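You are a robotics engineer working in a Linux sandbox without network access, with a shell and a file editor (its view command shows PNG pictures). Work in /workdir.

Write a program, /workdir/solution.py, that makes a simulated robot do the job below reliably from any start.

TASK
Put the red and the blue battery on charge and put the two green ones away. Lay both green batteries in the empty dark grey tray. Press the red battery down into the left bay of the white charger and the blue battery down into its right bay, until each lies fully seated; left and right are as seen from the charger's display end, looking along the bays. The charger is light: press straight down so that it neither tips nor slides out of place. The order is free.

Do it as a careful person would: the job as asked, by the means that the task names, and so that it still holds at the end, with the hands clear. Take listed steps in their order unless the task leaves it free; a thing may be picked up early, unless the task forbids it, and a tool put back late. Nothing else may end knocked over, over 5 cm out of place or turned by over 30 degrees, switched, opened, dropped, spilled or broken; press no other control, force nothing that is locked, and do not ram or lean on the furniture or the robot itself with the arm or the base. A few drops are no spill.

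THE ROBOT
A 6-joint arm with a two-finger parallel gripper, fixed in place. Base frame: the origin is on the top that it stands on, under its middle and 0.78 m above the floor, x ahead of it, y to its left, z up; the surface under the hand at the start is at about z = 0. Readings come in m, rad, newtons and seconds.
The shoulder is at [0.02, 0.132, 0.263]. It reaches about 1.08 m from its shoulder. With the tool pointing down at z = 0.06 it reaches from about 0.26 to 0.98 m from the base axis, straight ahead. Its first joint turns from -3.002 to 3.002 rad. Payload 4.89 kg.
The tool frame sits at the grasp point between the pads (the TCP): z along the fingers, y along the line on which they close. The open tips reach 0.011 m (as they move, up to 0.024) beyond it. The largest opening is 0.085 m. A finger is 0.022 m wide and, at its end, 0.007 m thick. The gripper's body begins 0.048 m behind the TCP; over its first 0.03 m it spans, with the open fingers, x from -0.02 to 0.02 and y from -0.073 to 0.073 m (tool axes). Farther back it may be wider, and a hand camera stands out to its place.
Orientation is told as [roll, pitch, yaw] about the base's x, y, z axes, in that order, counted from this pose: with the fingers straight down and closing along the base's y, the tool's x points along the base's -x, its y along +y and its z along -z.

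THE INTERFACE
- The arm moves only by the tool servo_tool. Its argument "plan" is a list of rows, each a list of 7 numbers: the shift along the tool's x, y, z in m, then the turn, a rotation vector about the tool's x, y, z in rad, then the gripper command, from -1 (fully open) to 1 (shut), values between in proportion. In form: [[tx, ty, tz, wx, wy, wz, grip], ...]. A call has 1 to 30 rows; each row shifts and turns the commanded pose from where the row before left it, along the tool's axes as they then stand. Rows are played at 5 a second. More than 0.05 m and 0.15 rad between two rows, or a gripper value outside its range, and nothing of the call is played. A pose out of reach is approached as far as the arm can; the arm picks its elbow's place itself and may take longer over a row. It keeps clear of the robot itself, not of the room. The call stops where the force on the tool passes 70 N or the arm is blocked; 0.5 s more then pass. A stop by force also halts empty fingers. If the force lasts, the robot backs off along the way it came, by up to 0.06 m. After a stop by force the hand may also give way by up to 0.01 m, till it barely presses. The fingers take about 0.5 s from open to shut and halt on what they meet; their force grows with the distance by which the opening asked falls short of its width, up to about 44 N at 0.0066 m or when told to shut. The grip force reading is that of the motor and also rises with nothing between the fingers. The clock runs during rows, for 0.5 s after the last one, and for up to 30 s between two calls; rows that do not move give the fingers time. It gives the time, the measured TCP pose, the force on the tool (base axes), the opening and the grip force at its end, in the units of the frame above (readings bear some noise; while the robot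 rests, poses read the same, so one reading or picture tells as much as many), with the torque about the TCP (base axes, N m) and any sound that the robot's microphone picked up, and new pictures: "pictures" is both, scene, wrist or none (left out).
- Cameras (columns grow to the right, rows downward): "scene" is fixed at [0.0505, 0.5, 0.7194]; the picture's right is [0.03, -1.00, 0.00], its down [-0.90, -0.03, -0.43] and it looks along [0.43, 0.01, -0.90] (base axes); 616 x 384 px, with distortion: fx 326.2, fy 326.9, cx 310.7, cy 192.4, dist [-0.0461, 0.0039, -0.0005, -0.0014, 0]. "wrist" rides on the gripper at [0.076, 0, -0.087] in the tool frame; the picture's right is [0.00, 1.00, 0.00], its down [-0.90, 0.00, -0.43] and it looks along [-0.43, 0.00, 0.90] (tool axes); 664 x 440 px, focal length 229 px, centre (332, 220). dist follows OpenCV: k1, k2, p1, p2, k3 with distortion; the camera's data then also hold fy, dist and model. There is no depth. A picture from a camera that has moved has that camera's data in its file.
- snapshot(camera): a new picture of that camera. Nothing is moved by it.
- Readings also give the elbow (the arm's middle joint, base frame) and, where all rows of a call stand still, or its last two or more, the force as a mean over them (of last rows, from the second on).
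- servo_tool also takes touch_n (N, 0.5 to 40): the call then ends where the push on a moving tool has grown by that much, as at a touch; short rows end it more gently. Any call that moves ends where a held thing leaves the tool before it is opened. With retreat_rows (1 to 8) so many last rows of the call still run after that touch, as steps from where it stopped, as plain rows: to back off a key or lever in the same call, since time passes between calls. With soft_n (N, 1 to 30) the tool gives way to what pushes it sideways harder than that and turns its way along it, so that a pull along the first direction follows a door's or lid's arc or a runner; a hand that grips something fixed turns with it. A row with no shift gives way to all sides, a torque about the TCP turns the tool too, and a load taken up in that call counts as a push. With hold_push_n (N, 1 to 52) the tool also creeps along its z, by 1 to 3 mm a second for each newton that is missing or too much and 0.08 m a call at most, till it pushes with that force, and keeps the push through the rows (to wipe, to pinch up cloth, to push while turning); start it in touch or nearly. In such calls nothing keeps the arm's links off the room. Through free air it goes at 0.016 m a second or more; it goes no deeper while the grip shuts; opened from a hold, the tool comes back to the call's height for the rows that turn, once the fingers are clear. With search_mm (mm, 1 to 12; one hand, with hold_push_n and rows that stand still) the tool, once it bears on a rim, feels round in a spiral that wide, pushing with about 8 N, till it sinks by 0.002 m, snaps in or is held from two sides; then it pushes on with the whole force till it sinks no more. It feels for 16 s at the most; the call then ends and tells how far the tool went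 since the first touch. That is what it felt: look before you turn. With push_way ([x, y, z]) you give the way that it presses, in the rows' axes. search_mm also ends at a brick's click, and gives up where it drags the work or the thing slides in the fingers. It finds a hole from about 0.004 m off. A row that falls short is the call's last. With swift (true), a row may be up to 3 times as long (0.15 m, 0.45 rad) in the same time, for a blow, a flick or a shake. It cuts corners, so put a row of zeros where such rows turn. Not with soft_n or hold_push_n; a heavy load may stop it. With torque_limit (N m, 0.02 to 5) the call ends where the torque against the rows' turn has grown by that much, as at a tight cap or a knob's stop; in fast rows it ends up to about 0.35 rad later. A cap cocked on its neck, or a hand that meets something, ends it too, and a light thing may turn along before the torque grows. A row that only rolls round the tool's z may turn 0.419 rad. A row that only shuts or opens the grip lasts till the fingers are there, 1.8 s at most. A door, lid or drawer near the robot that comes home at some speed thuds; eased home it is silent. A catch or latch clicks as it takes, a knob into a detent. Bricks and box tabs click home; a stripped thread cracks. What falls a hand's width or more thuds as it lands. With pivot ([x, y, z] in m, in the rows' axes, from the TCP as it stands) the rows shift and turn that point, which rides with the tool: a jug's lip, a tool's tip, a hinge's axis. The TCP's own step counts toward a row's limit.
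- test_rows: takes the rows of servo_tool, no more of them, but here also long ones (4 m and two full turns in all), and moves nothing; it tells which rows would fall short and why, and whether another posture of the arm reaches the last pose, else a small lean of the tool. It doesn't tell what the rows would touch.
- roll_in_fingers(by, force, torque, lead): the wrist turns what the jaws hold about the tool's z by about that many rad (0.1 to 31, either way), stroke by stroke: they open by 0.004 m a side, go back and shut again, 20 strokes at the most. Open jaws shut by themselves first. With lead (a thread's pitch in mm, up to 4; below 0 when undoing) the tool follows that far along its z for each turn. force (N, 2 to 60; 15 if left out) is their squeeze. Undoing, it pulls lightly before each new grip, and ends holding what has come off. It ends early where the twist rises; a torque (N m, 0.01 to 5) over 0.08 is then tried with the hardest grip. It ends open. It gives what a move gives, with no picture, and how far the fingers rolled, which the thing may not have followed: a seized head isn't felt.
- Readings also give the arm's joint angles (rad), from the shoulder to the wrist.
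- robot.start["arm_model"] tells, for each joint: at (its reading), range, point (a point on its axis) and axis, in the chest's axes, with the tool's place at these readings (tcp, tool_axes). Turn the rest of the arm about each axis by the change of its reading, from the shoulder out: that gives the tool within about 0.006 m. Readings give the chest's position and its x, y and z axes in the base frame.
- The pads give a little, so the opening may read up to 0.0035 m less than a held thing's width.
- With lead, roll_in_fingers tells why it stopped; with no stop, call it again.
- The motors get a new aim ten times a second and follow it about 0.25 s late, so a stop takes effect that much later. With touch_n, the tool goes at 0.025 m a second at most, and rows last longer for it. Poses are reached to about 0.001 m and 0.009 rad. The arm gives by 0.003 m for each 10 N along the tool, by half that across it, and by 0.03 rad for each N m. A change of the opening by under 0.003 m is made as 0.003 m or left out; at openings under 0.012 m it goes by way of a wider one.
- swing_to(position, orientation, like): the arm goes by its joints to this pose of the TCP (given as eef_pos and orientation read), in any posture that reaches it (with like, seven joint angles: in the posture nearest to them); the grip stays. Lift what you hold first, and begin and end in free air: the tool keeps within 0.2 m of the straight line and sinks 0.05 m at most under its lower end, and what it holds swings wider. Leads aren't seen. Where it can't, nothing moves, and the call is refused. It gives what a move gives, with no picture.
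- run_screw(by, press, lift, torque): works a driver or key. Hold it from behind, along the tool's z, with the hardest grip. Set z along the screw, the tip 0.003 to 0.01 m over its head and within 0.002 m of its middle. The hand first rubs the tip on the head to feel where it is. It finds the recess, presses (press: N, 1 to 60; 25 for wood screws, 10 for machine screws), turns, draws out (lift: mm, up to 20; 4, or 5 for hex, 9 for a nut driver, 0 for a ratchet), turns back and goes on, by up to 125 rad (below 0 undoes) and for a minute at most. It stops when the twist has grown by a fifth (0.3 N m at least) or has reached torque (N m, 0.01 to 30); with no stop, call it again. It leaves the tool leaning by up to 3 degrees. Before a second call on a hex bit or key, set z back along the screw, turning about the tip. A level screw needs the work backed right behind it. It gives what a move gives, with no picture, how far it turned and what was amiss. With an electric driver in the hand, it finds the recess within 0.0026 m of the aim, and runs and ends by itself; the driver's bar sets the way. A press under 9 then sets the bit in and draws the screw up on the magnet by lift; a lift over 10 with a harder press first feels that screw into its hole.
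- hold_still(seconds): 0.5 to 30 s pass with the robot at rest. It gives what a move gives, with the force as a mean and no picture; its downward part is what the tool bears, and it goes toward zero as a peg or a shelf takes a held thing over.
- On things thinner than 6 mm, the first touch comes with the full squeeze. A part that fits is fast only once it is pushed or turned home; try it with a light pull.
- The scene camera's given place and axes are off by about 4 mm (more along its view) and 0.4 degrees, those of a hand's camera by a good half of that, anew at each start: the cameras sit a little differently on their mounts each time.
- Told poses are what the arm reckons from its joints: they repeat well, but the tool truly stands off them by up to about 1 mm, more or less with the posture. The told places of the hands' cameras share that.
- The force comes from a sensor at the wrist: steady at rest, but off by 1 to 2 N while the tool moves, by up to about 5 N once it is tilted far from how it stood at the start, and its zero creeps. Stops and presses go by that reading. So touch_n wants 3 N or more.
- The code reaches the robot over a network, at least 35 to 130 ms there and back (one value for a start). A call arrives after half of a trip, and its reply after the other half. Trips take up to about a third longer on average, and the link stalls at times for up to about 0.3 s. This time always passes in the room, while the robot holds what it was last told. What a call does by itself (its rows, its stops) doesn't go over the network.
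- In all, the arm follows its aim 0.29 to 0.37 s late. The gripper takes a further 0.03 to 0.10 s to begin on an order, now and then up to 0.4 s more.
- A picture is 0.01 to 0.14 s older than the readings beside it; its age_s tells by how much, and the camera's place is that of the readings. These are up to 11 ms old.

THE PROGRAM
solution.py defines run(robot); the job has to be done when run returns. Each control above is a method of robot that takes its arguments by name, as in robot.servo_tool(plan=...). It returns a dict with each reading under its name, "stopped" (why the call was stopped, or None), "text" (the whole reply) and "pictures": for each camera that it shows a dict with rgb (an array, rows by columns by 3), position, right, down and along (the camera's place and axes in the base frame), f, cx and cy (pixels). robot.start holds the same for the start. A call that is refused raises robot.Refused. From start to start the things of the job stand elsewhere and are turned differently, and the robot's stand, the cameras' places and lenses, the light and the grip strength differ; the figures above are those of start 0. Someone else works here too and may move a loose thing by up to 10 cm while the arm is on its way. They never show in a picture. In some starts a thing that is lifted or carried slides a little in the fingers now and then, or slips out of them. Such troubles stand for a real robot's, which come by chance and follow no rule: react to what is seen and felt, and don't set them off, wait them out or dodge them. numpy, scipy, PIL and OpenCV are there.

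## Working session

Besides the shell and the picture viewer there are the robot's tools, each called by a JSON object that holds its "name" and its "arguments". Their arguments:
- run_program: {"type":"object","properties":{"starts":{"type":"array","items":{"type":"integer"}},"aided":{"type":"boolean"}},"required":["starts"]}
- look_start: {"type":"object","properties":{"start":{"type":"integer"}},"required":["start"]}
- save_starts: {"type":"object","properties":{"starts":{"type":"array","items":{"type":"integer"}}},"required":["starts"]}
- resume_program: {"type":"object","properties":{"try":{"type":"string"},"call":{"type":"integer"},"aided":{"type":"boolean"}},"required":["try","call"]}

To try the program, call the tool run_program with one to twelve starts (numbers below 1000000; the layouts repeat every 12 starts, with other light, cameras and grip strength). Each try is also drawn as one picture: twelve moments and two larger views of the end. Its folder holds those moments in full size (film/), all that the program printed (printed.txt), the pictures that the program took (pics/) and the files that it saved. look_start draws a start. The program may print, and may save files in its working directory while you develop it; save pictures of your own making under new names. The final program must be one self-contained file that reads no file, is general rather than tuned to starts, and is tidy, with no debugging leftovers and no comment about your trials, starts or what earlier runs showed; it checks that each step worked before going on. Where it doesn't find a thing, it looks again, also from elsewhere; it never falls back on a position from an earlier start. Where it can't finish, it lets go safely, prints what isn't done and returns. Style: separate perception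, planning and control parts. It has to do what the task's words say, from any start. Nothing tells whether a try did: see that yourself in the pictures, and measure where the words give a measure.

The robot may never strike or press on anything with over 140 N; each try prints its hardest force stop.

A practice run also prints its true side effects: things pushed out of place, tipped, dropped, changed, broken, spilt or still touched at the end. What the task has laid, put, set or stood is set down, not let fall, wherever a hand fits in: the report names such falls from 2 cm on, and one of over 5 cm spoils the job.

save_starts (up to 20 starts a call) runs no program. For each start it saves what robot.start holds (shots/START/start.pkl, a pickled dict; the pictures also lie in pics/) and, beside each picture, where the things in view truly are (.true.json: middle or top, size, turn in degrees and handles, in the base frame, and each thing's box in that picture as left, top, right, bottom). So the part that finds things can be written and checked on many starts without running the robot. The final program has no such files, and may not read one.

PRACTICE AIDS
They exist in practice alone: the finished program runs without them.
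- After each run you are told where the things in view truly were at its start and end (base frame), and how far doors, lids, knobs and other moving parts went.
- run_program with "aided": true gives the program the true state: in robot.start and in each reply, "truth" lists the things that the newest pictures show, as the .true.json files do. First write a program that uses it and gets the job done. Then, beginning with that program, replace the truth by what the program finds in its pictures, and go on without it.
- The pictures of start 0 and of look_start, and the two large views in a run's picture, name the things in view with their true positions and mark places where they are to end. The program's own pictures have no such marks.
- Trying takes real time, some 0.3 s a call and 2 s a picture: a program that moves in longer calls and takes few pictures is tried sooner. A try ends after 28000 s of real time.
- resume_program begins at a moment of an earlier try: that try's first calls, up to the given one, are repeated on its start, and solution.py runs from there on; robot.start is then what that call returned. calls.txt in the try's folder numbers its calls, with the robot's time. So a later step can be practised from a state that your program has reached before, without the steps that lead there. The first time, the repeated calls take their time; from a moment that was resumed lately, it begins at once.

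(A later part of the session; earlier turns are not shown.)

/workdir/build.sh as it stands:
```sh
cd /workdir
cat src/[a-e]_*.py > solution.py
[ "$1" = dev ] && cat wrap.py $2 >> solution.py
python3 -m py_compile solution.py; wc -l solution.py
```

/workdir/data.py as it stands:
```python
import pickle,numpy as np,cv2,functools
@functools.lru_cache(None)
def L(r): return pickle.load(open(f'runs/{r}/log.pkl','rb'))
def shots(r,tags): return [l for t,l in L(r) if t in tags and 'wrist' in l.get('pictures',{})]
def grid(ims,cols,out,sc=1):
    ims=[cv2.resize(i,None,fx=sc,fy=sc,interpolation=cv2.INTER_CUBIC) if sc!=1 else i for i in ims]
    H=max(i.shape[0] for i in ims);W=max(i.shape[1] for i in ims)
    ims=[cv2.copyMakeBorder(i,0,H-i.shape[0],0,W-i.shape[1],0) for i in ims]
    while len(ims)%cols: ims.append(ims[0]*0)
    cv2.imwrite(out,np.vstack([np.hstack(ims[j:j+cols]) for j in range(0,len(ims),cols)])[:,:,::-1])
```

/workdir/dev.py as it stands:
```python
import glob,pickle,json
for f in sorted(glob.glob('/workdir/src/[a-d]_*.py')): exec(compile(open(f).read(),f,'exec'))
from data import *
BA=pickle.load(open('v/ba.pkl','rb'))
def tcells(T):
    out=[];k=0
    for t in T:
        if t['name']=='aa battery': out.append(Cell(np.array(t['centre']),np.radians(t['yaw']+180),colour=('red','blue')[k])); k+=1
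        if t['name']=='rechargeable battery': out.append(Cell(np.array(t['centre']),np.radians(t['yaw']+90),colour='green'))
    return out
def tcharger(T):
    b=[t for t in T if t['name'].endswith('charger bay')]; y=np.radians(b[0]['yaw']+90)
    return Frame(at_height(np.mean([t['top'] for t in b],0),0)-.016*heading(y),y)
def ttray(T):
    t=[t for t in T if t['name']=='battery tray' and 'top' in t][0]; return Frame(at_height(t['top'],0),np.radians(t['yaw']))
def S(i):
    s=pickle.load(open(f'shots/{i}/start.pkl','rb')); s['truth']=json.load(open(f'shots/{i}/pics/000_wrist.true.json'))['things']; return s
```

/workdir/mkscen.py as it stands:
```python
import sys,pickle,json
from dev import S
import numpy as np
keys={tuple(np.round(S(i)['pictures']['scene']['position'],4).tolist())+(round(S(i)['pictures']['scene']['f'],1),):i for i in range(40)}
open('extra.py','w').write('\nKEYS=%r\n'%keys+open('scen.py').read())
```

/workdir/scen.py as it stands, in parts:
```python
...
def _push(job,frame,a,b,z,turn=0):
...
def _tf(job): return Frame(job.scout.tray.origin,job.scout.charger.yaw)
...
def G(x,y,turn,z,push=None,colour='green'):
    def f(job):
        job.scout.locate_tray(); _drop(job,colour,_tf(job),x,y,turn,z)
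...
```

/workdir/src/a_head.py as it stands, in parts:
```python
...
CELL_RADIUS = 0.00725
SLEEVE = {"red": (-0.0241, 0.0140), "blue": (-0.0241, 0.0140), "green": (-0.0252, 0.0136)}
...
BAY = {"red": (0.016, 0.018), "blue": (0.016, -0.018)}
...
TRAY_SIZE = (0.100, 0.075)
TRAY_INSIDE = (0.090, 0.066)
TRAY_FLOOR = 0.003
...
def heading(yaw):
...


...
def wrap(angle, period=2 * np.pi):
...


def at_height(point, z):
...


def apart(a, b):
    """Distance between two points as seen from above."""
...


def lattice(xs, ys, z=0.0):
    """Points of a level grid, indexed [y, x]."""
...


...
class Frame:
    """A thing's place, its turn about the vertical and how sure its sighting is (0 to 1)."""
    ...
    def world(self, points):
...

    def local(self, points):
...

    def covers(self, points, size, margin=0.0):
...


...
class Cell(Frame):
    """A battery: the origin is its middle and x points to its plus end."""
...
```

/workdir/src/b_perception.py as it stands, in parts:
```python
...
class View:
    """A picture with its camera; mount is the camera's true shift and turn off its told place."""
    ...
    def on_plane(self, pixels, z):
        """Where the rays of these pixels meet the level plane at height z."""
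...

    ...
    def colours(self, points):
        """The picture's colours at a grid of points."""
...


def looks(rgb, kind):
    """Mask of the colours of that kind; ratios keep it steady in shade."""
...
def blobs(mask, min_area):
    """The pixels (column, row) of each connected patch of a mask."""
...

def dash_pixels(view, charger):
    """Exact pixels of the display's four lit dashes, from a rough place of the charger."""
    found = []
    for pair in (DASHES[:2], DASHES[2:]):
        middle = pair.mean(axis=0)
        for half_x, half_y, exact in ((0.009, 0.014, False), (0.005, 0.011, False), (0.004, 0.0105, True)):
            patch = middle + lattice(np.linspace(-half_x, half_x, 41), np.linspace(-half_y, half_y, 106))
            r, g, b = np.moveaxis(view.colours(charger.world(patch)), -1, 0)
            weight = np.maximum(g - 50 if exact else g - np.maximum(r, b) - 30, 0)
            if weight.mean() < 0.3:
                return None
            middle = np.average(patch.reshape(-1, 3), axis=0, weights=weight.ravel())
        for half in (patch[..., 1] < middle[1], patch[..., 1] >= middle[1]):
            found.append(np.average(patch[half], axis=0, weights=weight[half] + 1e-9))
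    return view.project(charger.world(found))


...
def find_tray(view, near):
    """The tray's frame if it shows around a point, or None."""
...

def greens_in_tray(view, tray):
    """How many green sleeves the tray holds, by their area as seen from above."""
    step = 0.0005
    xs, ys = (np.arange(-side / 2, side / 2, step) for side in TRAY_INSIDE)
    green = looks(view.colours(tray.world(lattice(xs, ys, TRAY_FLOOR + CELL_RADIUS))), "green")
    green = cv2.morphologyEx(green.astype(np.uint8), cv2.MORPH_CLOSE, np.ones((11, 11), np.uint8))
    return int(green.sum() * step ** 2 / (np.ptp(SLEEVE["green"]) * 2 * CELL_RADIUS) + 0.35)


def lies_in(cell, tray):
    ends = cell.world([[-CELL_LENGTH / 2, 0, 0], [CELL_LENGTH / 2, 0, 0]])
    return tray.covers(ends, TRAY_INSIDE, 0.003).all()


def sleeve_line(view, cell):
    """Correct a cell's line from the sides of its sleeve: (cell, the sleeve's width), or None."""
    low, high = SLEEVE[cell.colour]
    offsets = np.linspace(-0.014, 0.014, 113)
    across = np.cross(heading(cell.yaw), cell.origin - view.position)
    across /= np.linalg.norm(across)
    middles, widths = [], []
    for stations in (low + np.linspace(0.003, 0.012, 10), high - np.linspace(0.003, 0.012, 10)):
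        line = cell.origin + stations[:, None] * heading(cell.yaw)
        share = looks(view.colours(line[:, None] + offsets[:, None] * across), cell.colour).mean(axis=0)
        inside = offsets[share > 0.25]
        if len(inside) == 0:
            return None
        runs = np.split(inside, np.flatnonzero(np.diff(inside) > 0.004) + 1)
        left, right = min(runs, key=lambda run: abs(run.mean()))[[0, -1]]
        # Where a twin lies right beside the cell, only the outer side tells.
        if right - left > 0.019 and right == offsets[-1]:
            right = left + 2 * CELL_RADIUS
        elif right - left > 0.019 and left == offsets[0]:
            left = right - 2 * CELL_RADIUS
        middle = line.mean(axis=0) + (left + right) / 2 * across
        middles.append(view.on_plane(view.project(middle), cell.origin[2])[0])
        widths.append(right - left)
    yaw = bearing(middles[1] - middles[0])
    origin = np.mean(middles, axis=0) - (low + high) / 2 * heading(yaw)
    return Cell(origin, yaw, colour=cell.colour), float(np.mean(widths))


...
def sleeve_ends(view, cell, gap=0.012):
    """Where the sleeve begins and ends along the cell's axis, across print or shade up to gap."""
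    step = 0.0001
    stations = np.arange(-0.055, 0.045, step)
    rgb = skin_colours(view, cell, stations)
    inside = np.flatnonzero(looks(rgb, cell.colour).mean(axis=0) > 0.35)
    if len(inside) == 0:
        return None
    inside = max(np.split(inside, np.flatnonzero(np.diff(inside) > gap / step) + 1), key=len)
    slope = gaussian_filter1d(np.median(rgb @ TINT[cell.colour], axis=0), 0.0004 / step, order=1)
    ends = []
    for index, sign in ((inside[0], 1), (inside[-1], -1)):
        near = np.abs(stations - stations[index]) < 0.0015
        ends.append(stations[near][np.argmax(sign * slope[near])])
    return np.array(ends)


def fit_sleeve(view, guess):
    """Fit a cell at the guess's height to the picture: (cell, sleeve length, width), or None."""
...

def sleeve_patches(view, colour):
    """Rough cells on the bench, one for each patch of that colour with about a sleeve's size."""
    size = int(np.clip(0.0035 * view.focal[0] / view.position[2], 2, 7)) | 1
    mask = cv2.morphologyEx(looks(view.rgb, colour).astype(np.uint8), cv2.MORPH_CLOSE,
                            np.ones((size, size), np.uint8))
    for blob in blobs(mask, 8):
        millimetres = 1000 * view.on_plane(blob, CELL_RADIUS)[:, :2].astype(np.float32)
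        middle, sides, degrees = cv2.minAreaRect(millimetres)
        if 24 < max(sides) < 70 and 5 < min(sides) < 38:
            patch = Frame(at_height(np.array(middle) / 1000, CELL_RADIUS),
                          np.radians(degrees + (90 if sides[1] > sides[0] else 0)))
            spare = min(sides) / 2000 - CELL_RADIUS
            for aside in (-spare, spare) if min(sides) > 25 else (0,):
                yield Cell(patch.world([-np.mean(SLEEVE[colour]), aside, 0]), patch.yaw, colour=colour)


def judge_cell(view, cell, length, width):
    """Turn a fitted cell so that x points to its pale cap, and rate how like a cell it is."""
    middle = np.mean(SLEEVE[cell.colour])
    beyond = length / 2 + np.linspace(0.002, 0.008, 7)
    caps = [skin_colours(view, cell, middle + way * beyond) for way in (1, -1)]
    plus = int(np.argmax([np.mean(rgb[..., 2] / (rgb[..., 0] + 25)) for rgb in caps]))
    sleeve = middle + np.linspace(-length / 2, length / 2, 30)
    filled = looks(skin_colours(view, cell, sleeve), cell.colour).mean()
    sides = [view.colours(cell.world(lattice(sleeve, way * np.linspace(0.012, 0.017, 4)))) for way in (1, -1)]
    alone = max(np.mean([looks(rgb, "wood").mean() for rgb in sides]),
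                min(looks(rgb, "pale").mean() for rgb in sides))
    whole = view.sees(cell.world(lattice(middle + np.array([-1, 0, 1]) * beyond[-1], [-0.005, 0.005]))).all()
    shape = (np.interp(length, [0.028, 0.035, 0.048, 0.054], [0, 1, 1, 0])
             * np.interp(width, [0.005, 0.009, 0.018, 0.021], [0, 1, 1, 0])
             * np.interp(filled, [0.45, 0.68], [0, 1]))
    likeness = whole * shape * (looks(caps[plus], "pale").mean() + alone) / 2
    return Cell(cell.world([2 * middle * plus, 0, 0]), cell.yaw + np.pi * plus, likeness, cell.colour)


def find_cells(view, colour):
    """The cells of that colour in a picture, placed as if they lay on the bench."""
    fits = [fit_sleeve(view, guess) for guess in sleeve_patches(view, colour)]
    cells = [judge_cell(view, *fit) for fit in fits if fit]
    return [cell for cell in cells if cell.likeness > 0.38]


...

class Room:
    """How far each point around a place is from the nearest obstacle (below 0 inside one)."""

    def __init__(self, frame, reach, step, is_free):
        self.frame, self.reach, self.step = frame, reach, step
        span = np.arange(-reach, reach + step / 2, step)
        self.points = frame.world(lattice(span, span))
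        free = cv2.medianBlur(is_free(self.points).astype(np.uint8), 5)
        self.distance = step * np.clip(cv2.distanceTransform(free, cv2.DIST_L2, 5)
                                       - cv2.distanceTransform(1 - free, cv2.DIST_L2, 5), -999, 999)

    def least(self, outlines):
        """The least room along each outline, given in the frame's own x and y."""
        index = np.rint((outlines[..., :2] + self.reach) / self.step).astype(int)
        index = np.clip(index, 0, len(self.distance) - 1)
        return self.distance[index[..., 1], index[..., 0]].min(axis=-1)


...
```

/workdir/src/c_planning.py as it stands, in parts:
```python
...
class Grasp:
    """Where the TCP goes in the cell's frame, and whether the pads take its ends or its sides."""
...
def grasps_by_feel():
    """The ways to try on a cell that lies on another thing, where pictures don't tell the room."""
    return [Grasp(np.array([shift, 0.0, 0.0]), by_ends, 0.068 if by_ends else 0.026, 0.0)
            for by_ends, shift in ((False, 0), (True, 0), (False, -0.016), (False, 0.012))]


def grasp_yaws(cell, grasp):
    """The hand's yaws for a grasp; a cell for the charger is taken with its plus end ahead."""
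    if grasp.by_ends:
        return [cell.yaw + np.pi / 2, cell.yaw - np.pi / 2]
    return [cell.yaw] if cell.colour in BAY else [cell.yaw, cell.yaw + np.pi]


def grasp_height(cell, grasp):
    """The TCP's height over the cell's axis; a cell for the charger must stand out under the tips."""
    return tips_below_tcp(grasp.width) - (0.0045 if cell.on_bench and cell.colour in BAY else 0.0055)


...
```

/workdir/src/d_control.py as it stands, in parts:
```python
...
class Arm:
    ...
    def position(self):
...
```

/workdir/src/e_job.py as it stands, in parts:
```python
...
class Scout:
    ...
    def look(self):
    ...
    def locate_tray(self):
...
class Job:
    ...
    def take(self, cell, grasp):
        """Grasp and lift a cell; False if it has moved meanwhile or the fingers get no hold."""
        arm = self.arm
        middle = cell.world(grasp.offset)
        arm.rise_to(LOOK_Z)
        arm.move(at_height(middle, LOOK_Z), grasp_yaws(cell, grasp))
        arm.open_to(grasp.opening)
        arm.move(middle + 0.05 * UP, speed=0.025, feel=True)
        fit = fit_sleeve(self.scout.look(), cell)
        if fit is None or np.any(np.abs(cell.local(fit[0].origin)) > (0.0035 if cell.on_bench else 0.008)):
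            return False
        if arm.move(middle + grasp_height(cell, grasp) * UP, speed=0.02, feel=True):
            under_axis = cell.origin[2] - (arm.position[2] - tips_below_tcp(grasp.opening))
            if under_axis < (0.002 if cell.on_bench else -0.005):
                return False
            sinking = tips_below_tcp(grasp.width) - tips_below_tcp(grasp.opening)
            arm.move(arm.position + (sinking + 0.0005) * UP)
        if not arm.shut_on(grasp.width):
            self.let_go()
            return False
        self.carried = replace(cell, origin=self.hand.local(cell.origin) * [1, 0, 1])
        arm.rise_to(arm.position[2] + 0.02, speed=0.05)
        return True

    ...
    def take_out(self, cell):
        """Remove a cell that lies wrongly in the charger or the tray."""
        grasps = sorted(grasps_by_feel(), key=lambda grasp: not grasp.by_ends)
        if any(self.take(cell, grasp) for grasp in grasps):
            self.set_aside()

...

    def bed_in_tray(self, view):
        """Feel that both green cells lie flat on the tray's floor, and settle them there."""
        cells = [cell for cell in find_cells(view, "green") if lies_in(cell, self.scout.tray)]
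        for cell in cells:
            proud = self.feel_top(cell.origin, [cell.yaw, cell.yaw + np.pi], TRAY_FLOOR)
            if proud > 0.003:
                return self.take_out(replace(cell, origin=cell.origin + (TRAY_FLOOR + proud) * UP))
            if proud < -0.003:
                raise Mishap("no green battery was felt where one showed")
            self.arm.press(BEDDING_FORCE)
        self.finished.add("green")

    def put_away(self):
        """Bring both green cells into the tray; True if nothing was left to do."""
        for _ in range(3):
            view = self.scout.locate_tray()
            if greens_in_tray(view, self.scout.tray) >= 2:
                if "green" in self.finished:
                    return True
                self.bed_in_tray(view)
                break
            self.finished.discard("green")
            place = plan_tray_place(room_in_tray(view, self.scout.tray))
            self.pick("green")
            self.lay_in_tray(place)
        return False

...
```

```bash
cd /workdir && cat > sub.py <<'EOF'
def sub(f,a,b):
    s=open(f).read(); assert s.count(a)==1,(f,a,s.count(a)); open(f,'w').write(s.replace(a,b))
def between(f,a,b,new):
    s=open(f).read(); i=s.index(a); j=s.index(b,i); open(f,'w').write(s[:i]+new+s[j:])
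A,B,C,D,E=['src/'+x+'.py' for x in 'a_head b_perception c_planning d_control e_job'.split()]
EOF
python3 - <<'EOF'
from sub import *
sub(E,'''        grasps = sorted(grasps_by_feel(), key=lambda grasp: not grasp.by_ends)
        if any(self.take(cell, grasp) for grasp in grasps):
''','''        if any(self.take(cell, grasp) for grasp in grasps_by_feel()):
''')
between(C,'    return [Grasp(np.array([shift, 0.0, 0.0])','\n\ndef grasp_yaws','''    kinds = ((False, 0, 0), (True, 0, 0.007), (True, 0, 0), (False, -0.016, 0), (False, 0.012, 0))
    return [Grasp(np.array([shift, 0.0, rise]), by_ends, 0.068 if by_ends else 0.026, 0.0)
            for by_ends, shift, rise in kinds]
''')
between(C,'def grasp_yaws','\n\ndef grasp_height','''def grasp_yaws(cell, grasp):
    """The hand's yaws for a grasp: the camera on the free side, a charger cell's plus end ahead."""
    if grasp.by_ends:
        return [cell.yaw + way * np.pi / 2 for way in (1, -1) if way * grasp.offset[1] <= 0]
    return [cell.yaw] if cell.colour in BAY else [cell.yaw, cell.yaw + np.pi]
''')
sub(E,'''        fit = fit_sleeve(self.scout.look(), cell)
        if fit is None or np.any(np.abs(cell.local(fit[0].origin)) > (0.0035 if cell.on_bench else 0.008)):
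''','''        line = sleeve_line(self.scout.look(), cell)
        if line is None or apart(line[0].origin, cell.origin) > (0.0035 if cell.on_bench else 0.008):
''')
between(B,'def greens_in_tray','def lies_in','')
sub(B,'''    inside = max(np.split(inside, np.flatnonzero(np.diff(inside) > gap / step) + 1), key=len)
''','''    inside = max(runs(inside, gap / step), key=len)
    if np.ptp(inside) * step > 0.055:
        inside = max(runs(inside, 0.002 / step), key=len)  # it had run on into a twin
''')
sub(B,'''        runs = np.split(inside, np.flatnonzero(np.diff(inside) > 0.004) + 1)
        left, right = min(runs, key=''','''        left, right = min(runs(inside, 0.004), key=''')
sub(B,'''def dash_pixels''','''def runs(values, gap):
    """Rising values, split wherever they jump by more than gap."""
    return np.split(values, np.flatnonzero(np.diff(values) > gap) + 1)


def dash_pixels''')
between(B,'def sleeve_patches','def judge_cell','''def box_sleeve(points, colour):
    """The cell whose sleeve is the least box around level points: (cell, length, width)."""
    middle, sides, degrees = cv2.minAreaRect(1000 * points[:, :2].astype(np.float32))
    box = Frame(at_height(np.array(middle) / 1000, points[0, 2]), np.radians(degrees + 90 * np.argmax(sides)))
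    cell = Cell(box.world([-np.mean(SLEEVE[colour]), 0, 0]), box.yaw, colour=colour)
    return cell, max(sides) / 1000, min(sides) / 1000


def sleeve_patches(view, colour):
    """Rough cells on the bench for the patches of that colour as big as a sleeve, or two side by side."""
    size = int(np.clip(0.0035 * view.focal[0] / view.position[2], 2, 7)) | 1
    mask = cv2.morphologyEx(looks(view.rgb, colour).astype(np.uint8), cv2.MORPH_CLOSE,
                            np.ones((size, size), np.uint8))
    for blob in blobs(mask, 8):
        cell, length, width = box_sleeve(view.on_plane(blob, CELL_RADIUS), colour)
        if 0.024 < length < 0.070 and 0.005 < width < 0.038:
            spare = width / 2 - CELL_RADIUS
            for aside in (-spare, spare) if width > 0.025 else (0,):
                yield replace(cell, origin=cell.world([0, aside, 0]))


''')
between(B,'    sides = [view.colours(cell.world','    whole = ','''    sides = view.colours(cell.world(lattice(sleeve, np.outer([1, -1], np.linspace(0.012, 0.017, 4)))))
    alone = (looks(sides, "wood") | looks(sides, "pale")).mean()
''')
sub(B,'''class Room:''','''def pair_in_tray(view, tray):
    """Both green cells, parted by the best straight cut; None if too little green shows in the tray."""
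    step = 0.0005
    sleeve = np.array([np.ptp(SLEEVE["green"]), 2 * CELL_RADIUS])
    xs, ys = (np.arange(-side / 2, side / 2, step) for side in TRAY_INSIDE)
    points = tray.world(lattice(xs, ys, TRAY_FLOOR + CELL_RADIUS))
    green = looks(view.colours(points), "green").astype(np.uint8)
    green = cv2.morphologyEx(cv2.medianBlur(green, 5), cv2.MORPH_CLOSE, np.ones((11, 11), np.uint8))
    points = points[cv2.morphologyEx(green, cv2.MORPH_OPEN, np.ones((7, 7), np.uint8)) > 0]
    if len(points) * step ** 2 < 1.6 * sleeve.prod():
        return None
    share = int(0.44 * len(points))
    ranked = (points[np.argsort(points @ heading(yaw))] for yaw in np.radians(np.arange(0, 180, 5)))
    cuts = [[box_sleeve(part, "green") for part in (rank[:share], rank[-share:])] for rank in ranked]
    best = min(cuts, key=lambda boxes: sum(np.abs(box[1:] - sleeve).sum() for box in boxes))
    return [judge_cell(view, *box) for box in best]


class Room:''')
between(E,'    def bed_in_tray','        for cell in cells:','''    def bed_in_tray(self, cells):
        """Feel that the cells lie flat on the tray's floor, and settle them there."""
''')
sub(E,'''            if greens_in_tray(view, self.scout.tray) >= 2:
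''','''            pair = pair_in_tray(view, self.scout.tray)
            if pair:
''')
sub(E,'self.bed_in_tray(view)','self.bed_in_tray(pair)')
EOF
python3 ev.py
cat > ev2.py <<'EOF'
from dev import *
V=pickle.load(open('v/views.pkl','rb'))
ims=[]
for i,v in enumerate(V):
    if not (v['tag'].endswith('locate_tray') or v['tag']=='') or v['eef'][2]>.1: continue
    view=View(v['pic'],v['m'],v['op']); tray=find_tray(view,view.position)
    if tray is None or apart(tray.origin,view.position)>.02: continue
    inn=[c for n,c in v['tc'] if n=='r' and tray.covers(c,TRAY_INSIDE) and c[2]<.012]
    pair=pair_in_tray(view,tray)
    step=.0005; xs, ys = (np.arange(-side / 2, side / 2, step) for side in TRAY_INSIDE)
    g=looks(view.colours(tray.world(lattice(xs,ys,.01))),'green').astype(np.uint8)
    g=cv2.morphologyEx(cv2.morphologyEx(cv2.medianBlur(g,5),cv2.MORPH_CLOSE,np.ones((11,11),np.uint8)),cv2.MORPH_OPEN,np.ones((7,7),np.uint8))
    if inn: print(i,len(inn),'%.2f'%(g.sum()*step**2/(.0388*.0145)),pair and [round(1000*min(apart(p.origin,c) for c in inn),1) for p in pair],end=' | ')
EOF
python3 ev2.py
```

```text
344 37 true<.38 7 err>5mm 142 false near [(np.float64(0.12), 619), (np.float64(0.1), 633)]
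18 1 1.09 None | 22 2 2.21 [1.2, 2.0] | 24 2 2.22 [1.4, 2.2] | 43 1 1.10 None | 48 1 1.02 None | 50 2 2.10 [1.3, 1.1] | 71 1 1.09 None | 74 2 2.15 [0.4, 0.7] | 95 1 1.11 None | 99 2 2.20 [1.4, 0.9] | 102 2 2.23 [1.6, 0.7] | 121 1 1.09 None | 125 2 2.17 [1.4, 0.8] | 127 2 2.19 [1.2, 0.4] | 148 1 1.13 None | 151 2 2.26 [0.7, 0.9] | 171 1 1.07 None | 175 2 2.15 [1.8, 1.7] | 195 1 1.07 None | 199 2 2.05 [0.8, 0.5] | 201 2 2.13 [0.6, 0.7] | 221 1 1.00 None | 225 2 2.01 [1.0, 1.1] | 227 2 1.92 [1.3, 0.9] | 248 1 1.10 None | 251 2 2.26 [1.4, 0.2] | 253 2 2.30 [1.6, 1.0] | 276 1 1.10 None | 280 2 2.21 [3.0, 1.3] | 300 1 1.08 None | 304 2 2.05 [0.5, 2.1] | 379 1 0.88 None | 392 1 0.96 None | 657 1 1.04 None | 660 2 2.01 [0.8, 1.3] | 663 2 2.05 [0.8, 1.6] | 664 2 1.88 [1.8, 1.0] | 665 2 1.73 [1.5, 1.3] | 666 2 1.85 [0.9, 1.2] | 667 2 1.86 [1.1, 0.8] | 669 1 1.10 None | 670 1 1.09 None | 671 1 1.00 None | 689 1 1.03 None | 699 1 0.98 None | 704 1 1.12 None | 
```

View /workdir/v/ev.png

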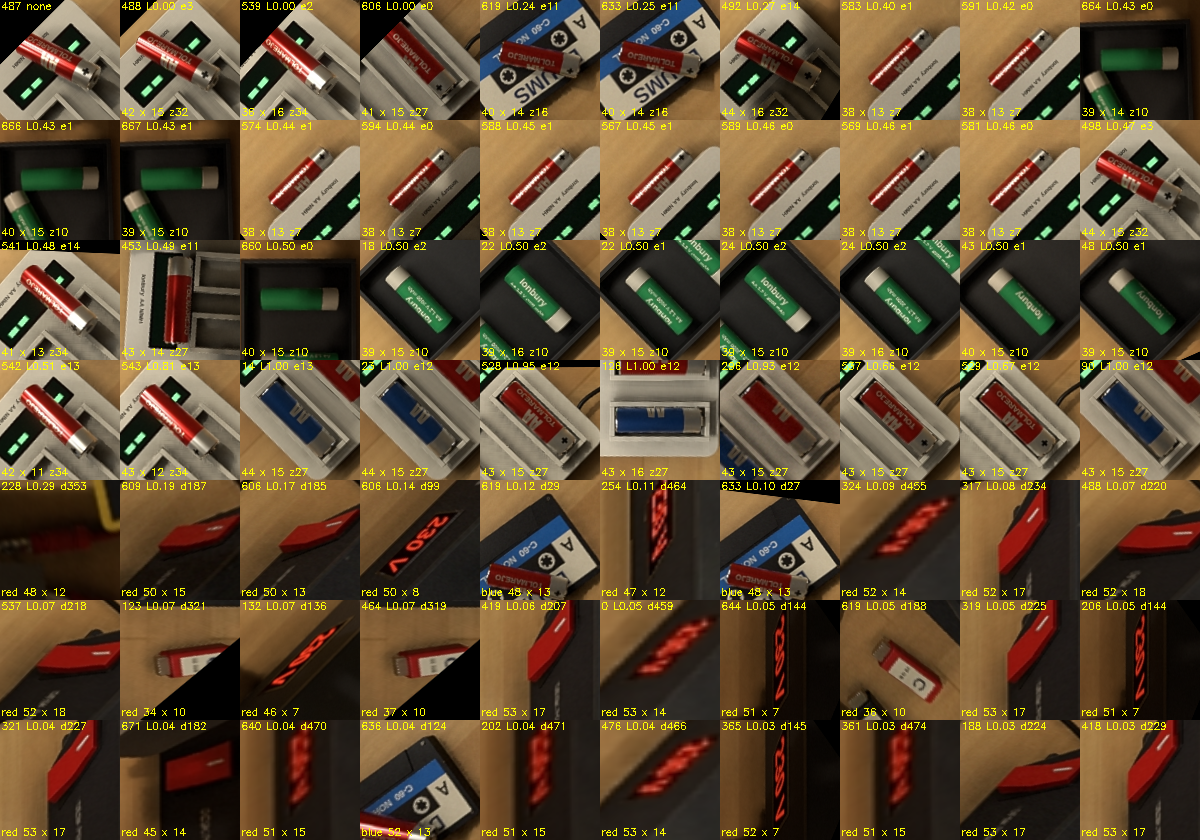

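```bash
cd /workdir && python3 - <<'EOF'
from sub import *
sub(B,'cell.likeness > 0.38]','cell.likeness > 0.33]')
sub(B,'''None if too little green shows in the tray."""
''','''None unless both lie within the tray."""
    for cell in find_cells(view, "green"):
        if tray.covers(cell.origin, TRAY_SIZE, 0.015) and not lies_in(cell, tray):
            return None
''')
sub(B,'< 1.6 * sleeve.prod()','< 1.5 * sleeve.prod()')
s=open('scen.py').read()
s=s[:s.index('SCEN={')]+'''
def MC(a,b,colour):
    def f(job):
        old=job.scout.charger; _push(job,old,a,b,.006); return colour
    f.__name__='Cmove'; return f
def MT(a,b):
    def f(job):
        job.scout.locate_tray(); _push(job,_tf(job),a,b,.006); return 'green'
    f.__name__='Gmove'; return f
SCEN={
 0:[MC((0,-.06),(0,-.015),'red'),MT((-.02,0),(-.07,0))],
 1:[G(-.048,0,0,.056),G(-.025,0.02,0,.056),G(-.025,-0.02,180,.056),G(-.036,0,0,.056),G(0,0,45,.056)],
 2:[C(-.08,0,90,.028,((-.105,0),(-.0765,0),.003,90)),G(-.065,0,90,.028,((-.09,0),(-.061,0),.003,90),'blue'),C(-.01,0.06,0,.045),C(-.05,-.07,20,.045)],
 5:[G(0,-.05,0,.056),G(-.038,0,90,.056),G(0,.02,0,.056),G(0,-.02,0,.056),G(0,.01,90,.056)],
}
'''
open('scen.py','w').write(s)
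EOF
python3 mkscen.py && sh build.sh dev extra.py
```

```text
1280 solution.py
```

{"name": "run_program", "arguments": {"starts": [0,1,2,5], "aided": true}}

```text
start 0: the program ran to its end; ended at 287 s after 201 calls; force stops 0; side effects: none; picture: runs/018_start0/film.png
truly, at the start (base frame, m): rechargeable battery middle [-0.001, 0.833, 0.007], turned -30.0 degrees; battery tray top [0.185, 0.85, 0.003], turned -90.0 degrees; rechargeable battery middle [0.018, 0.667, 0.007], turned -105.0 degrees; aa battery middle [0.143, 0.729, 0.007], turned 160.0 degrees; left charger bay top [0.286, 0.748, 0.02], turned -90.0 degrees; aa battery middle [0.166, 0.629, 0.007], turned -40.0 degrees; right charger bay top [0.286, 0.712, 0.02], turned -90.0 degrees; copy key middle [0.35, 0.193, 0.036], slid to -0.0 (shut 0.0, open 0.002); back-up dock middle [0.375, 0.215, 0.017], turned -101.0 degrees; test key middle [0.201, 0.19, 0.043], slid to -0.0 (shut 0.0, open 0.002); cable tester middle [0.222, 0.195, 0.02], turned -77.0 degrees; cassette lid middle [0.255, 0.38, 0.052], turned to 0.0 degrees (shut 0.0, open 95.0); tape forward key middle [0.169, 0.335, 0.053], slid to -0.0 (shut 0.0, open 0.003); cassette recorder middle [0.27, 0.38, 0.025], turned -90.0 degrees; dock lead middle [0.466, 0.197, 0.007]; tape stop key middle [0.169, 0.365, 0.053], slid to -0.0 (shut 0.0, open 0.003)
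truly, at the end (base frame, m): rechargeable battery middle [0.141, 0.877, 0.01], turned -91.0 degrees; battery tray top [0.14, 0.853, 0.003], turned -89.0 degrees; rechargeable battery middle [0.14, 0.827, 0.01], turned -91.0 degrees; aa battery middle [0.287, 0.784, 0.027], turned -179.0 degrees; left charger bay top [0.286, 0.783, 0.02], turned -89.0 degrees; aa battery middle [0.166, 0.629, 0.007], turned -40.0 degrees; right charger bay top [0.286, 0.747, 0.02], turned -89.0 degrees; battery charger middle [0.27, 0.764, 0.014], turned -89.0 degrees; studio mains switch middle [0.376, 0.91, 0.03], turned to 14.0 degrees (shut -14.0, open 14.0); battery tray middle [0.14, 0.853, 0.007], turned -89.0 degrees; charger lead middle [0.375, 0.945, 0.003]; drums cassette middle [0.242, 0.585, 0.005], turned -99.0 degrees; demo cassette middle [0.155, 0.54, 0.005], turned -77.0 degrees; choir cassette middle [0.325, 0.518, 0.005], turned -69.0 degrees; red memory stick middle [0.433, 0.501, 0.004], turned -82.0 degrees; tape rewind key middle [0.169, 0.425, 0.053], slid to -0.0 (shut 0.0, open 0.003)
truly, parts that move: copy key slides from 0 (shut) to 2 (open) mm: -0 at the start, -0 to -0 on the way, -0 at the end; test key slides from 0 (shut) to 2 (open) mm: -0 at the start, -0 to -0 on the way, -0 at the end; cassette lid turns from 0 (shut) to 95 (open) degrees: 0 at the start, 0 to 0 on the way, 0 at the end; tape forward key slides from 0 (shut) to 3 (open) mm: -0 at the start, -0 to -0 on the way, -0 at the end; tape stop key slides from 0 (shut) to 3 (open) mm: -0 at the start, -0 to -0 on the way, -0 at the end; tape rewind key slides from 0 (shut) to 3 (open) mm: -0 at the start, -0 to -0 on the way, -0 at the end; tape play key slides from 0 (shut) to 3 (open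) mm: -0 at the start, -0 to -0 on the way, -0 at the end; studio mains switch turns from -14 (shut) to 14 (open) degrees: 14 at the start, 14 to 14 on the way, 14 at the end
0 Cmove  => True 1 t52-124 a(16,58,27;1)
1 Gmove  => True 1 t151-287 r(-45,25,10;-2) r(-46,-25,10;-2)

start 1: the program ran to its end; ended at 1253 s after 870 calls; force stops 0; side effects: cell dish was pushed out of place; picture: runs/018_start1/film.png
truly, at the start (base frame, m): rechargeable battery middle [0.542, 0.574, 0.007], turned -138.0 degrees; battery tray top [0.732, 0.47, 0.003], turned -135.0 degrees; rechargeable battery middle [0.473, 0.514, 0.007], turned 76.0 degrees; aa battery middle [0.64, 0.425, 0.007], turned -71.0 degrees; left charger bay top [0.731, 0.327, 0.02], turned -135.0 degrees; aa battery middle [0.545, 0.337, 0.007], turned -25.0 degrees; right charger bay top [0.706, 0.301, 0.02], turned -135.0 degrees; tape rewind key middle [0.42, 0.181, 0.053], slid to -0.0 (shut 0.0, open 0.003); tape play key middle [0.399, 0.16, 0.053], slid to -0.0 (shut 0.0, open 0.003); cassette lid middle [0.449, 0.088, 0.052], turned to 0.0 degrees (shut 0.0, open 95.0); tape stop key middle [0.378, 0.139, 0.053], slid to -0.0 (shut 0.0, open 0.003); tape forward key middle [0.356, 0.117, 0.053], slid to -0.0 (shut 0.0, open 0.003); cassette recorder middle [0.46, 0.078, 0.025], turned -135.0 degrees; demo cassette middle [0.491, 0.272, 0.005], turned -122.0 degrees; drums cassette middle [0.585, 0.243, 0.005], turned -144.0 degrees; choir cassette middle [0.596, 0.136, 0.005], turned -114.0 degrees
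truly, at the end (base frame, m): rechargeable battery middle [0.576, 0.418, 0.013], turned -136.0 degrees; battery tray top [0.56, 0.397, 0.01], turned -136.0 degrees; rechargeable battery middle [0.589, 0.426, 0.011], turned -136.0 degrees; aa battery middle [0.64, 0.425, 0.007], turned -71.0 degrees; left charger bay top [0.731, 0.327, 0.02], turned -135.0 degrees; aa battery middle [0.545, 0.336, 0.007], turned -25.0 degrees; right charger bay top [0.706, 0.301, 0.02], turned -135.0 degrees; battery tray middle [0.56, 0.398, 0.014], turned -136.0 degrees; battery charger middle [0.707, 0.325, 0.014], turned -135.0 degrees; drums cassette middle [0.585, 0.243, 0.005], turned -144.0 degrees; demo cassette middle [0.491, 0.272, 0.005], turned -122.0 degrees; choir cassette middle [0.596, 0.136, 0.005], turned -114.0 degrees; tape rewind key middle [0.42, 0.181, 0.053], slid to -0.0 (shut 0.0, open 0.003); tape play key middle [0.399, 0.16, 0.053], slid to -0.0 (shut 0.0, open 0.003); cassette lid middle [0.449, 0.088, 0.052], turned to 0.0 degrees (shut 0.0, open 95.0); cassette recorder middle [0.46, 0.078, 0.025], turned -135.0 degrees
truly, parts that move: tape rewind key slides from 0 (shut) to 3 (open) mm: -0 at the start, -0 to -0 on the way, -0 at the end; tape play key slides from 0 (shut) to 3 (open) mm: -0 at the start, -0 to -0 on the way, -0 at the end; cassette lid turns from 0 (shut) to 95 (open) degrees: 0 at the start, 0 to 0 on the way, 0 at the end; tape stop key slides from 0 (shut) to 3 (open) mm: -0 at the start, -0 to -0 on the way, -0 at the end; tape forward key slides from 0 (shut) to 3 (open) mm: -0 at the start, -0 to -0 on the way, -0 at the end; studio mains switch turns from -14 (shut) to 14 (open) degrees: 14 at the start, 14 to 14 on the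 way, 14 at the end; top pedestal drawer slides from 0 (shut) to 455 (open) mm: 0 at the start, 0 to 0 on the way, 0 at the end
0 G(-0.048, 0, 0, 0.056, 'green') r(-64,14,7;10) a(-33,-96,7;154) => True 1 t91-207 r(1,-21,10;-180) r(2,23,10;-180) a(-33,-96,7;154)
1 G(-0.025, 0.02, 0, 0.056, 'green') r(-15,9,16;-13) r(2,40,10;0) a(-33,-96,7;154) => True 1 t267-371 r(2,-23,10;0) r(2,40,10;0) a(-33,-96,7;154)
2 G(-0.025, -0.02, 180, 0.056, 'green') r(-12,-24,16;-158) r(1,39,10;0) a(-33,-97,7;154) => True 1 t432-536 r(2,10,10;-179) r(1,39,10;0) a(-33,-97,7;154)
Setback: no green battery was felt where one showed.
3 G(-0.036, 0, 0, 0.056, 'green') r(-23,-4,17;-133) r(0,40,10;0) a(-35,-97,7;154) => True 3 t598-800 r(-2,-16,10;-180) r(1,47,10;0) a(-35,-97,7;154)
  setup: the green battery could not be grasped
  setup: the green battery was not found
  setup: the green battery was not found
4 G(0, 0, 45, 0.056, 'green') r(-0,28,13;-1) r(2,42,11;-1) a(38,78,7;154) a(34,-52,7;-160) => True 1 t1215-1253 r(-2,28,13;-1) r(2,43,11;-1) a(38,78,7;154) a(34,-52,7;-160)

start 2: the program ran to its end; ended at 614 s after 444 calls; force stops 0; side effects: none; picture: runs/018_start2/film.png
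truly, at the start (base frame, m): rechargeable battery middle [0.511, 0.639, 0.007], turned 25.0 degrees; battery tray top [0.732, 0.47, 0.003], turned -135.0 degrees; rechargeable battery middle [0.474, 0.494, 0.007], turned -141.0 degrees; aa battery middle [0.597, 0.423, 0.007], turned -162.0 degrees; left charger bay top [0.731, 0.327, 0.02], turned -135.0 degrees; aa battery middle [0.512, 0.363, 0.007], turned 161.0 degrees; right charger bay top [0.706, 0.301, 0.02], turned -135.0 degrees; tape rewind key middle [0.42, 0.181, 0.053], slid to -0.0 (shut 0.0, open 0.003); demo cassette middle [0.491, 0.272, 0.005], turned -122.0 degrees; tape play key middle [0.399, 0.16, 0.053], slid to -0.0 (shut 0.0, open 0.003); tape stop key middle [0.378, 0.139, 0.053], slid to -0.0 (shut 0.0, open 0.003); drums cassette middle [0.585, 0.243, 0.005], turned -144.0 degrees; tape forward key middle [0.356, 0.117, 0.053], slid to -0.0 (shut 0.0, open 0.003); cassette lid middle [0.449, 0.088, 0.052], turned to 0.0 degrees (shut 0.0, open 95.0); battery charger middle [0.707, 0.325, 0.014], turned -135.0 degrees; cassette recorder middle [0.46, 0.078, 0.025], turned -135.0 degrees
truly, at the end (base frame, m): rechargeable battery middle [0.511, 0.639, 0.007], turned 25.0 degrees; battery tray top [0.734, 0.468, 0.003], turned -135.0 degrees; rechargeable battery middle [0.474, 0.494, 0.007], turned -141.0 degrees; aa battery middle [0.733, 0.325, 0.027], turned 134.0 degrees; left charger bay top [0.734, 0.326, 0.02], turned -136.0 degrees; aa battery middle [0.708, 0.299, 0.027], turned 134.0 degrees; right charger bay top [0.708, 0.301, 0.02], turned -136.0 degrees; battery charger middle [0.71, 0.325, 0.014], turned -136.0 degrees; studio mains switch middle [0.909, 0.378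, 0.03], turned to 14.0 degrees (shut -14.0, open 14.0); drums cassette middle [0.585, 0.243, 0.005], turned -144.0 degrees; charger lead middle [0.918, 0.387, 0.003]; battery tray middle [0.734, 0.468, 0.007], turned -135.0 degrees; choir cassette middle [0.596, 0.136, 0.005], turned -114.0 degrees; red memory stick middle [0.66, 0.048, 0.004], turned -127.0 degrees; demo cassette middle [0.491, 0.272, 0.005], turned -122.0 degrees; black memory stick middle [0.64, 0.011, 0.004], turned -140.0 degrees
truly, parts that move: tape rewind key slides from 0 (shut) to 3 (open) mm: -0 at the start, -0 to -0 on the way, -0 at the end; tape play key slides from 0 (shut) to 3 (open) mm: -0 at the start, -0 to -0 on the way, -0 at the end; tape stop key slides from 0 (shut) to 3 (open) mm: -0 at the start, -0 to -0 on the way, -0 at the end; tape forward key slides from 0 (shut) to 3 (open) mm: -0 at the start, -0 to -0 on the way, -0 at the end; cassette lid turns from 0 (shut) to 95 (open) degrees: 0 at the start, 0 to 0 on the way, 0 at the end; studio mains switch turns from -14 (shut) to 14 (open) degrees: 14 at the start, 14 to 14 on the way, 14 at the end; top pedestal drawer slides from 0 (shut) to 455 (open) mm: 0 at the start, 0 to 0 on the way, 0 at the end
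0 C(-0.08, 0, 90, 0.028) a(-59,1,7;90) => True 1 t81-179 a(18,18,27;0)
1 G(-0.065, 0, 90, 0.028, 'blue') a(-43,1,7;90) => True 1 t237-341 
  setup: the battery slipped out of the fingers
2 C(-0.01, 0.06, 0, 0.045) a(-11,64,7;-1) a(16,-20,27;0) => True 1 t403-479 a(16,17,27;0) a(16,-16,27;0)
3 C(-0.05, -0.07, 20, 0.045) a(-54,-61,7;20) a(17,-20,27;-1) => True 1 t549-614 a(16,16,27;-1) a(17,-20,27;-1)

start 5: the program ran to its end; ended at 919 s after 633 calls; force stops 0; side effects: cell dish was pushed out of place; picture: runs/018_start5/film.png
truly, at the start (base frame, m): rechargeable battery middle [0.011, 0.837, 0.007], turned 1.0 degrees; battery tray top [0.185, 0.85, 0.003], turned -90.0 degrees; rechargeable battery middle [0.02, 0.7, 0.007], turned -90.0 degrees; aa battery middle [0.155, 0.759, 0.007], turned 80.0 degrees; left charger bay top [0.286, 0.748, 0.02], turned -90.0 degrees; aa battery middle [0.153, 0.681, 0.007], turned -14.0 degrees; right charger bay top [0.286, 0.712, 0.02], turned -90.0 degrees; tape rewind key middle [0.169, 0.425, 0.053], slid to -0.0 (shut 0.0, open 0.003); tape play key middle [0.169, 0.395, 0.053], slid to -0.0 (shut 0.0, open 0.003); tape stop key middle [0.169, 0.365, 0.053], slid to -0.0 (shut 0.0, open 0.003); cassette lid middle [0.255, 0.38, 0.052], turned to 0.0 degrees (shut 0.0, open 95.0); tape forward key middle [0.169, 0.335, 0.053], slid to -0.0 (shut 0.0, open 0.003); cassette recorder middle [0.27, 0.38, 0.025], turned -90.0 degrees; demo cassette middle [0.155, 0.54, 0.005], turned -77.0 degrees; choir cassette middle [0.325, 0.518, 0.005], turned -69.0 degrees; drums cassette middle [0.242, 0.585, 0.005], turned -99.0 degrees
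truly, at the end (base frame, m): rechargeable battery middle [0.184, 0.853, 0.01], turned -179.0 degrees; battery tray top [0.148, 0.855, 0.003], turned 0.0 degrees; rechargeable battery middle [0.108, 0.86, 0.01], turned 0.0 degrees; aa battery middle [0.155, 0.759, 0.007], turned 80.0 degrees; aa battery middle [0.153, 0.681, 0.007], turned -14.0 degrees; battery tray middle [0.148, 0.855, 0.007], turned 0.0 degrees; battery charger middle [0.27, 0.73, 0.014], turned -90.0 degrees; studio mains switch middle [0.376, 0.91, 0.03], turned to 14.0 degrees (shut -14.0, open 14.0); charger lead middle [0.375, 0.922, 0.003]; drums cassette middle [0.242, 0.585, 0.005], turned -99.0 degrees; demo cassette middle [0.155, 0.54, 0.005], turned -77.0 degrees; tape rewind key middle [0.169, 0.425, 0.053], slid to -0.0 (shut 0.0, open 0.003)
truly, parts that move: tape rewind key slides from 0 (shut) to 3 (open) mm: -0 at the start, -0 to -0 on the way, -0 at the end; tape play key slides from 0 (shut) to 3 (open) mm: -0 at the start, -0 to -0 on the way, -0 at the end; tape stop key slides from 0 (shut) to 3 (open) mm: -0 at the start, -0 to -0 on the way, -0 at the end; cassette lid turns from 0 (shut) to 95 (open) degrees: 0 at the start, 0 to 0 on the way, 0 at the end; tape forward key slides from 0 (shut) to 3 (open) mm: -0 at the start, -0 to -0 on the way, -0 at the end; studio mains switch turns from -14 (shut) to 14 (open) degrees: 14 at the start, 14 to 14 on the way, 14 at the end
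0 G(0, -0.05, 0, 0.056, 'green') r(-1,40,10;-180) a(-32,-91,7;-100) => True 1 t97-185 r(-0,-21,10;179) r(-1,40,10;-180) a(-32,-91,7;-100)
1 G(-0.038, 0, 90, 0.056, 'green') r(-38,-1,21;90) r(-1,38,10;-180) a(-32,-93,7;-100) => True 1 t243-344 r(-0,-24,10;179) r(-1,39,10;-180) a(-32,-93,7;-100)
2 G(0, 0.02, 0, 0.056, 'green') r(-0,-37,10;-1) r(-1,39,10;-179) a(-32,-93,7;-100) => True 1 t405-442 r(-0,-35,10;-1) r(-1,39,10;-180) a(-32,-93,7;-100)
  setup: the green battery was not found
3 G(0, -0.02, 0, 0.056, 'green') r(-1,-40,10;-180) r(0,40,10;0) a(-33,-86,7;-100) => True 1 t624-661 r(-1,-39,10;-180) r(0,39,10;0) a(-33,-86,7;-100)
Setback: no green battery was felt where one showed.
Setback: no green battery was felt where one showed.
Setback: no green battery was felt where one showed.
Setback: no green battery was felt where one showed.
Setback: no green battery was felt where one showed.
4 G(0, 0.01, 90, 0.056, 'green') r(-3,8,10;-89) r(-80,12,10;90) a(-32,-86,7;-100) => False 4 t755-919 r(-3,8,10;-89) r(-80,14,10;90) a(-32,-86,7;-100)
```

```bash
cd /workdir && cat > q.py <<'EOF'
from dev import *
import sys
np.set_printoptions(precision=3,suppress=True)
def T(l):
    t=l.get('truth') or []
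    return t['things'] if isinstance(t,dict) else t
for r in sys.argv[1:]:
    log=L(r); last=None
    for k,(t,l) in enumerate(log):
        if not l.get('pictures'): continue
        try: tr=ttray(T(l))
        except IndexError: continue
        if last is None or apart(tr.origin,last.origin)>.004 or abs(wrap(tr.yaw-last.yaw))>.08: print(r,k,t,l['time_s'],tr.origin,round(np.degrees(tr.yaw))); last=tr
EOF
python3 q.py 018_start1 018_start5
```

```text
018_start1 0 start 0.0 [0.732 0.47  0.   ] -135
018_start1 466 put_away/pick/set_aside 642.1 [0.738 0.473 0.   ] -135
018_start1 594 take_out/set_aside 829.2 [0.508 0.456 0.   ] -136
018_start1 602 pick/locate_cell 841.4 [0.559 0.397 0.   ] -136
018_start5 0 start 0.0 [0.185 0.85  0.   ] -90
018_start5 341 take_out/take 470.6 [0.186 0.845 0.   ] -90
018_start5 490 take_out/set_aside 687.6 [0.212 0.784 0.   ] -90
018_start5 498 pick/locate_cell 701.5 [0.132 0.868 0.   ] -90
018_start5 533  755.0 [0.148 0.854 0.   ] 0
```

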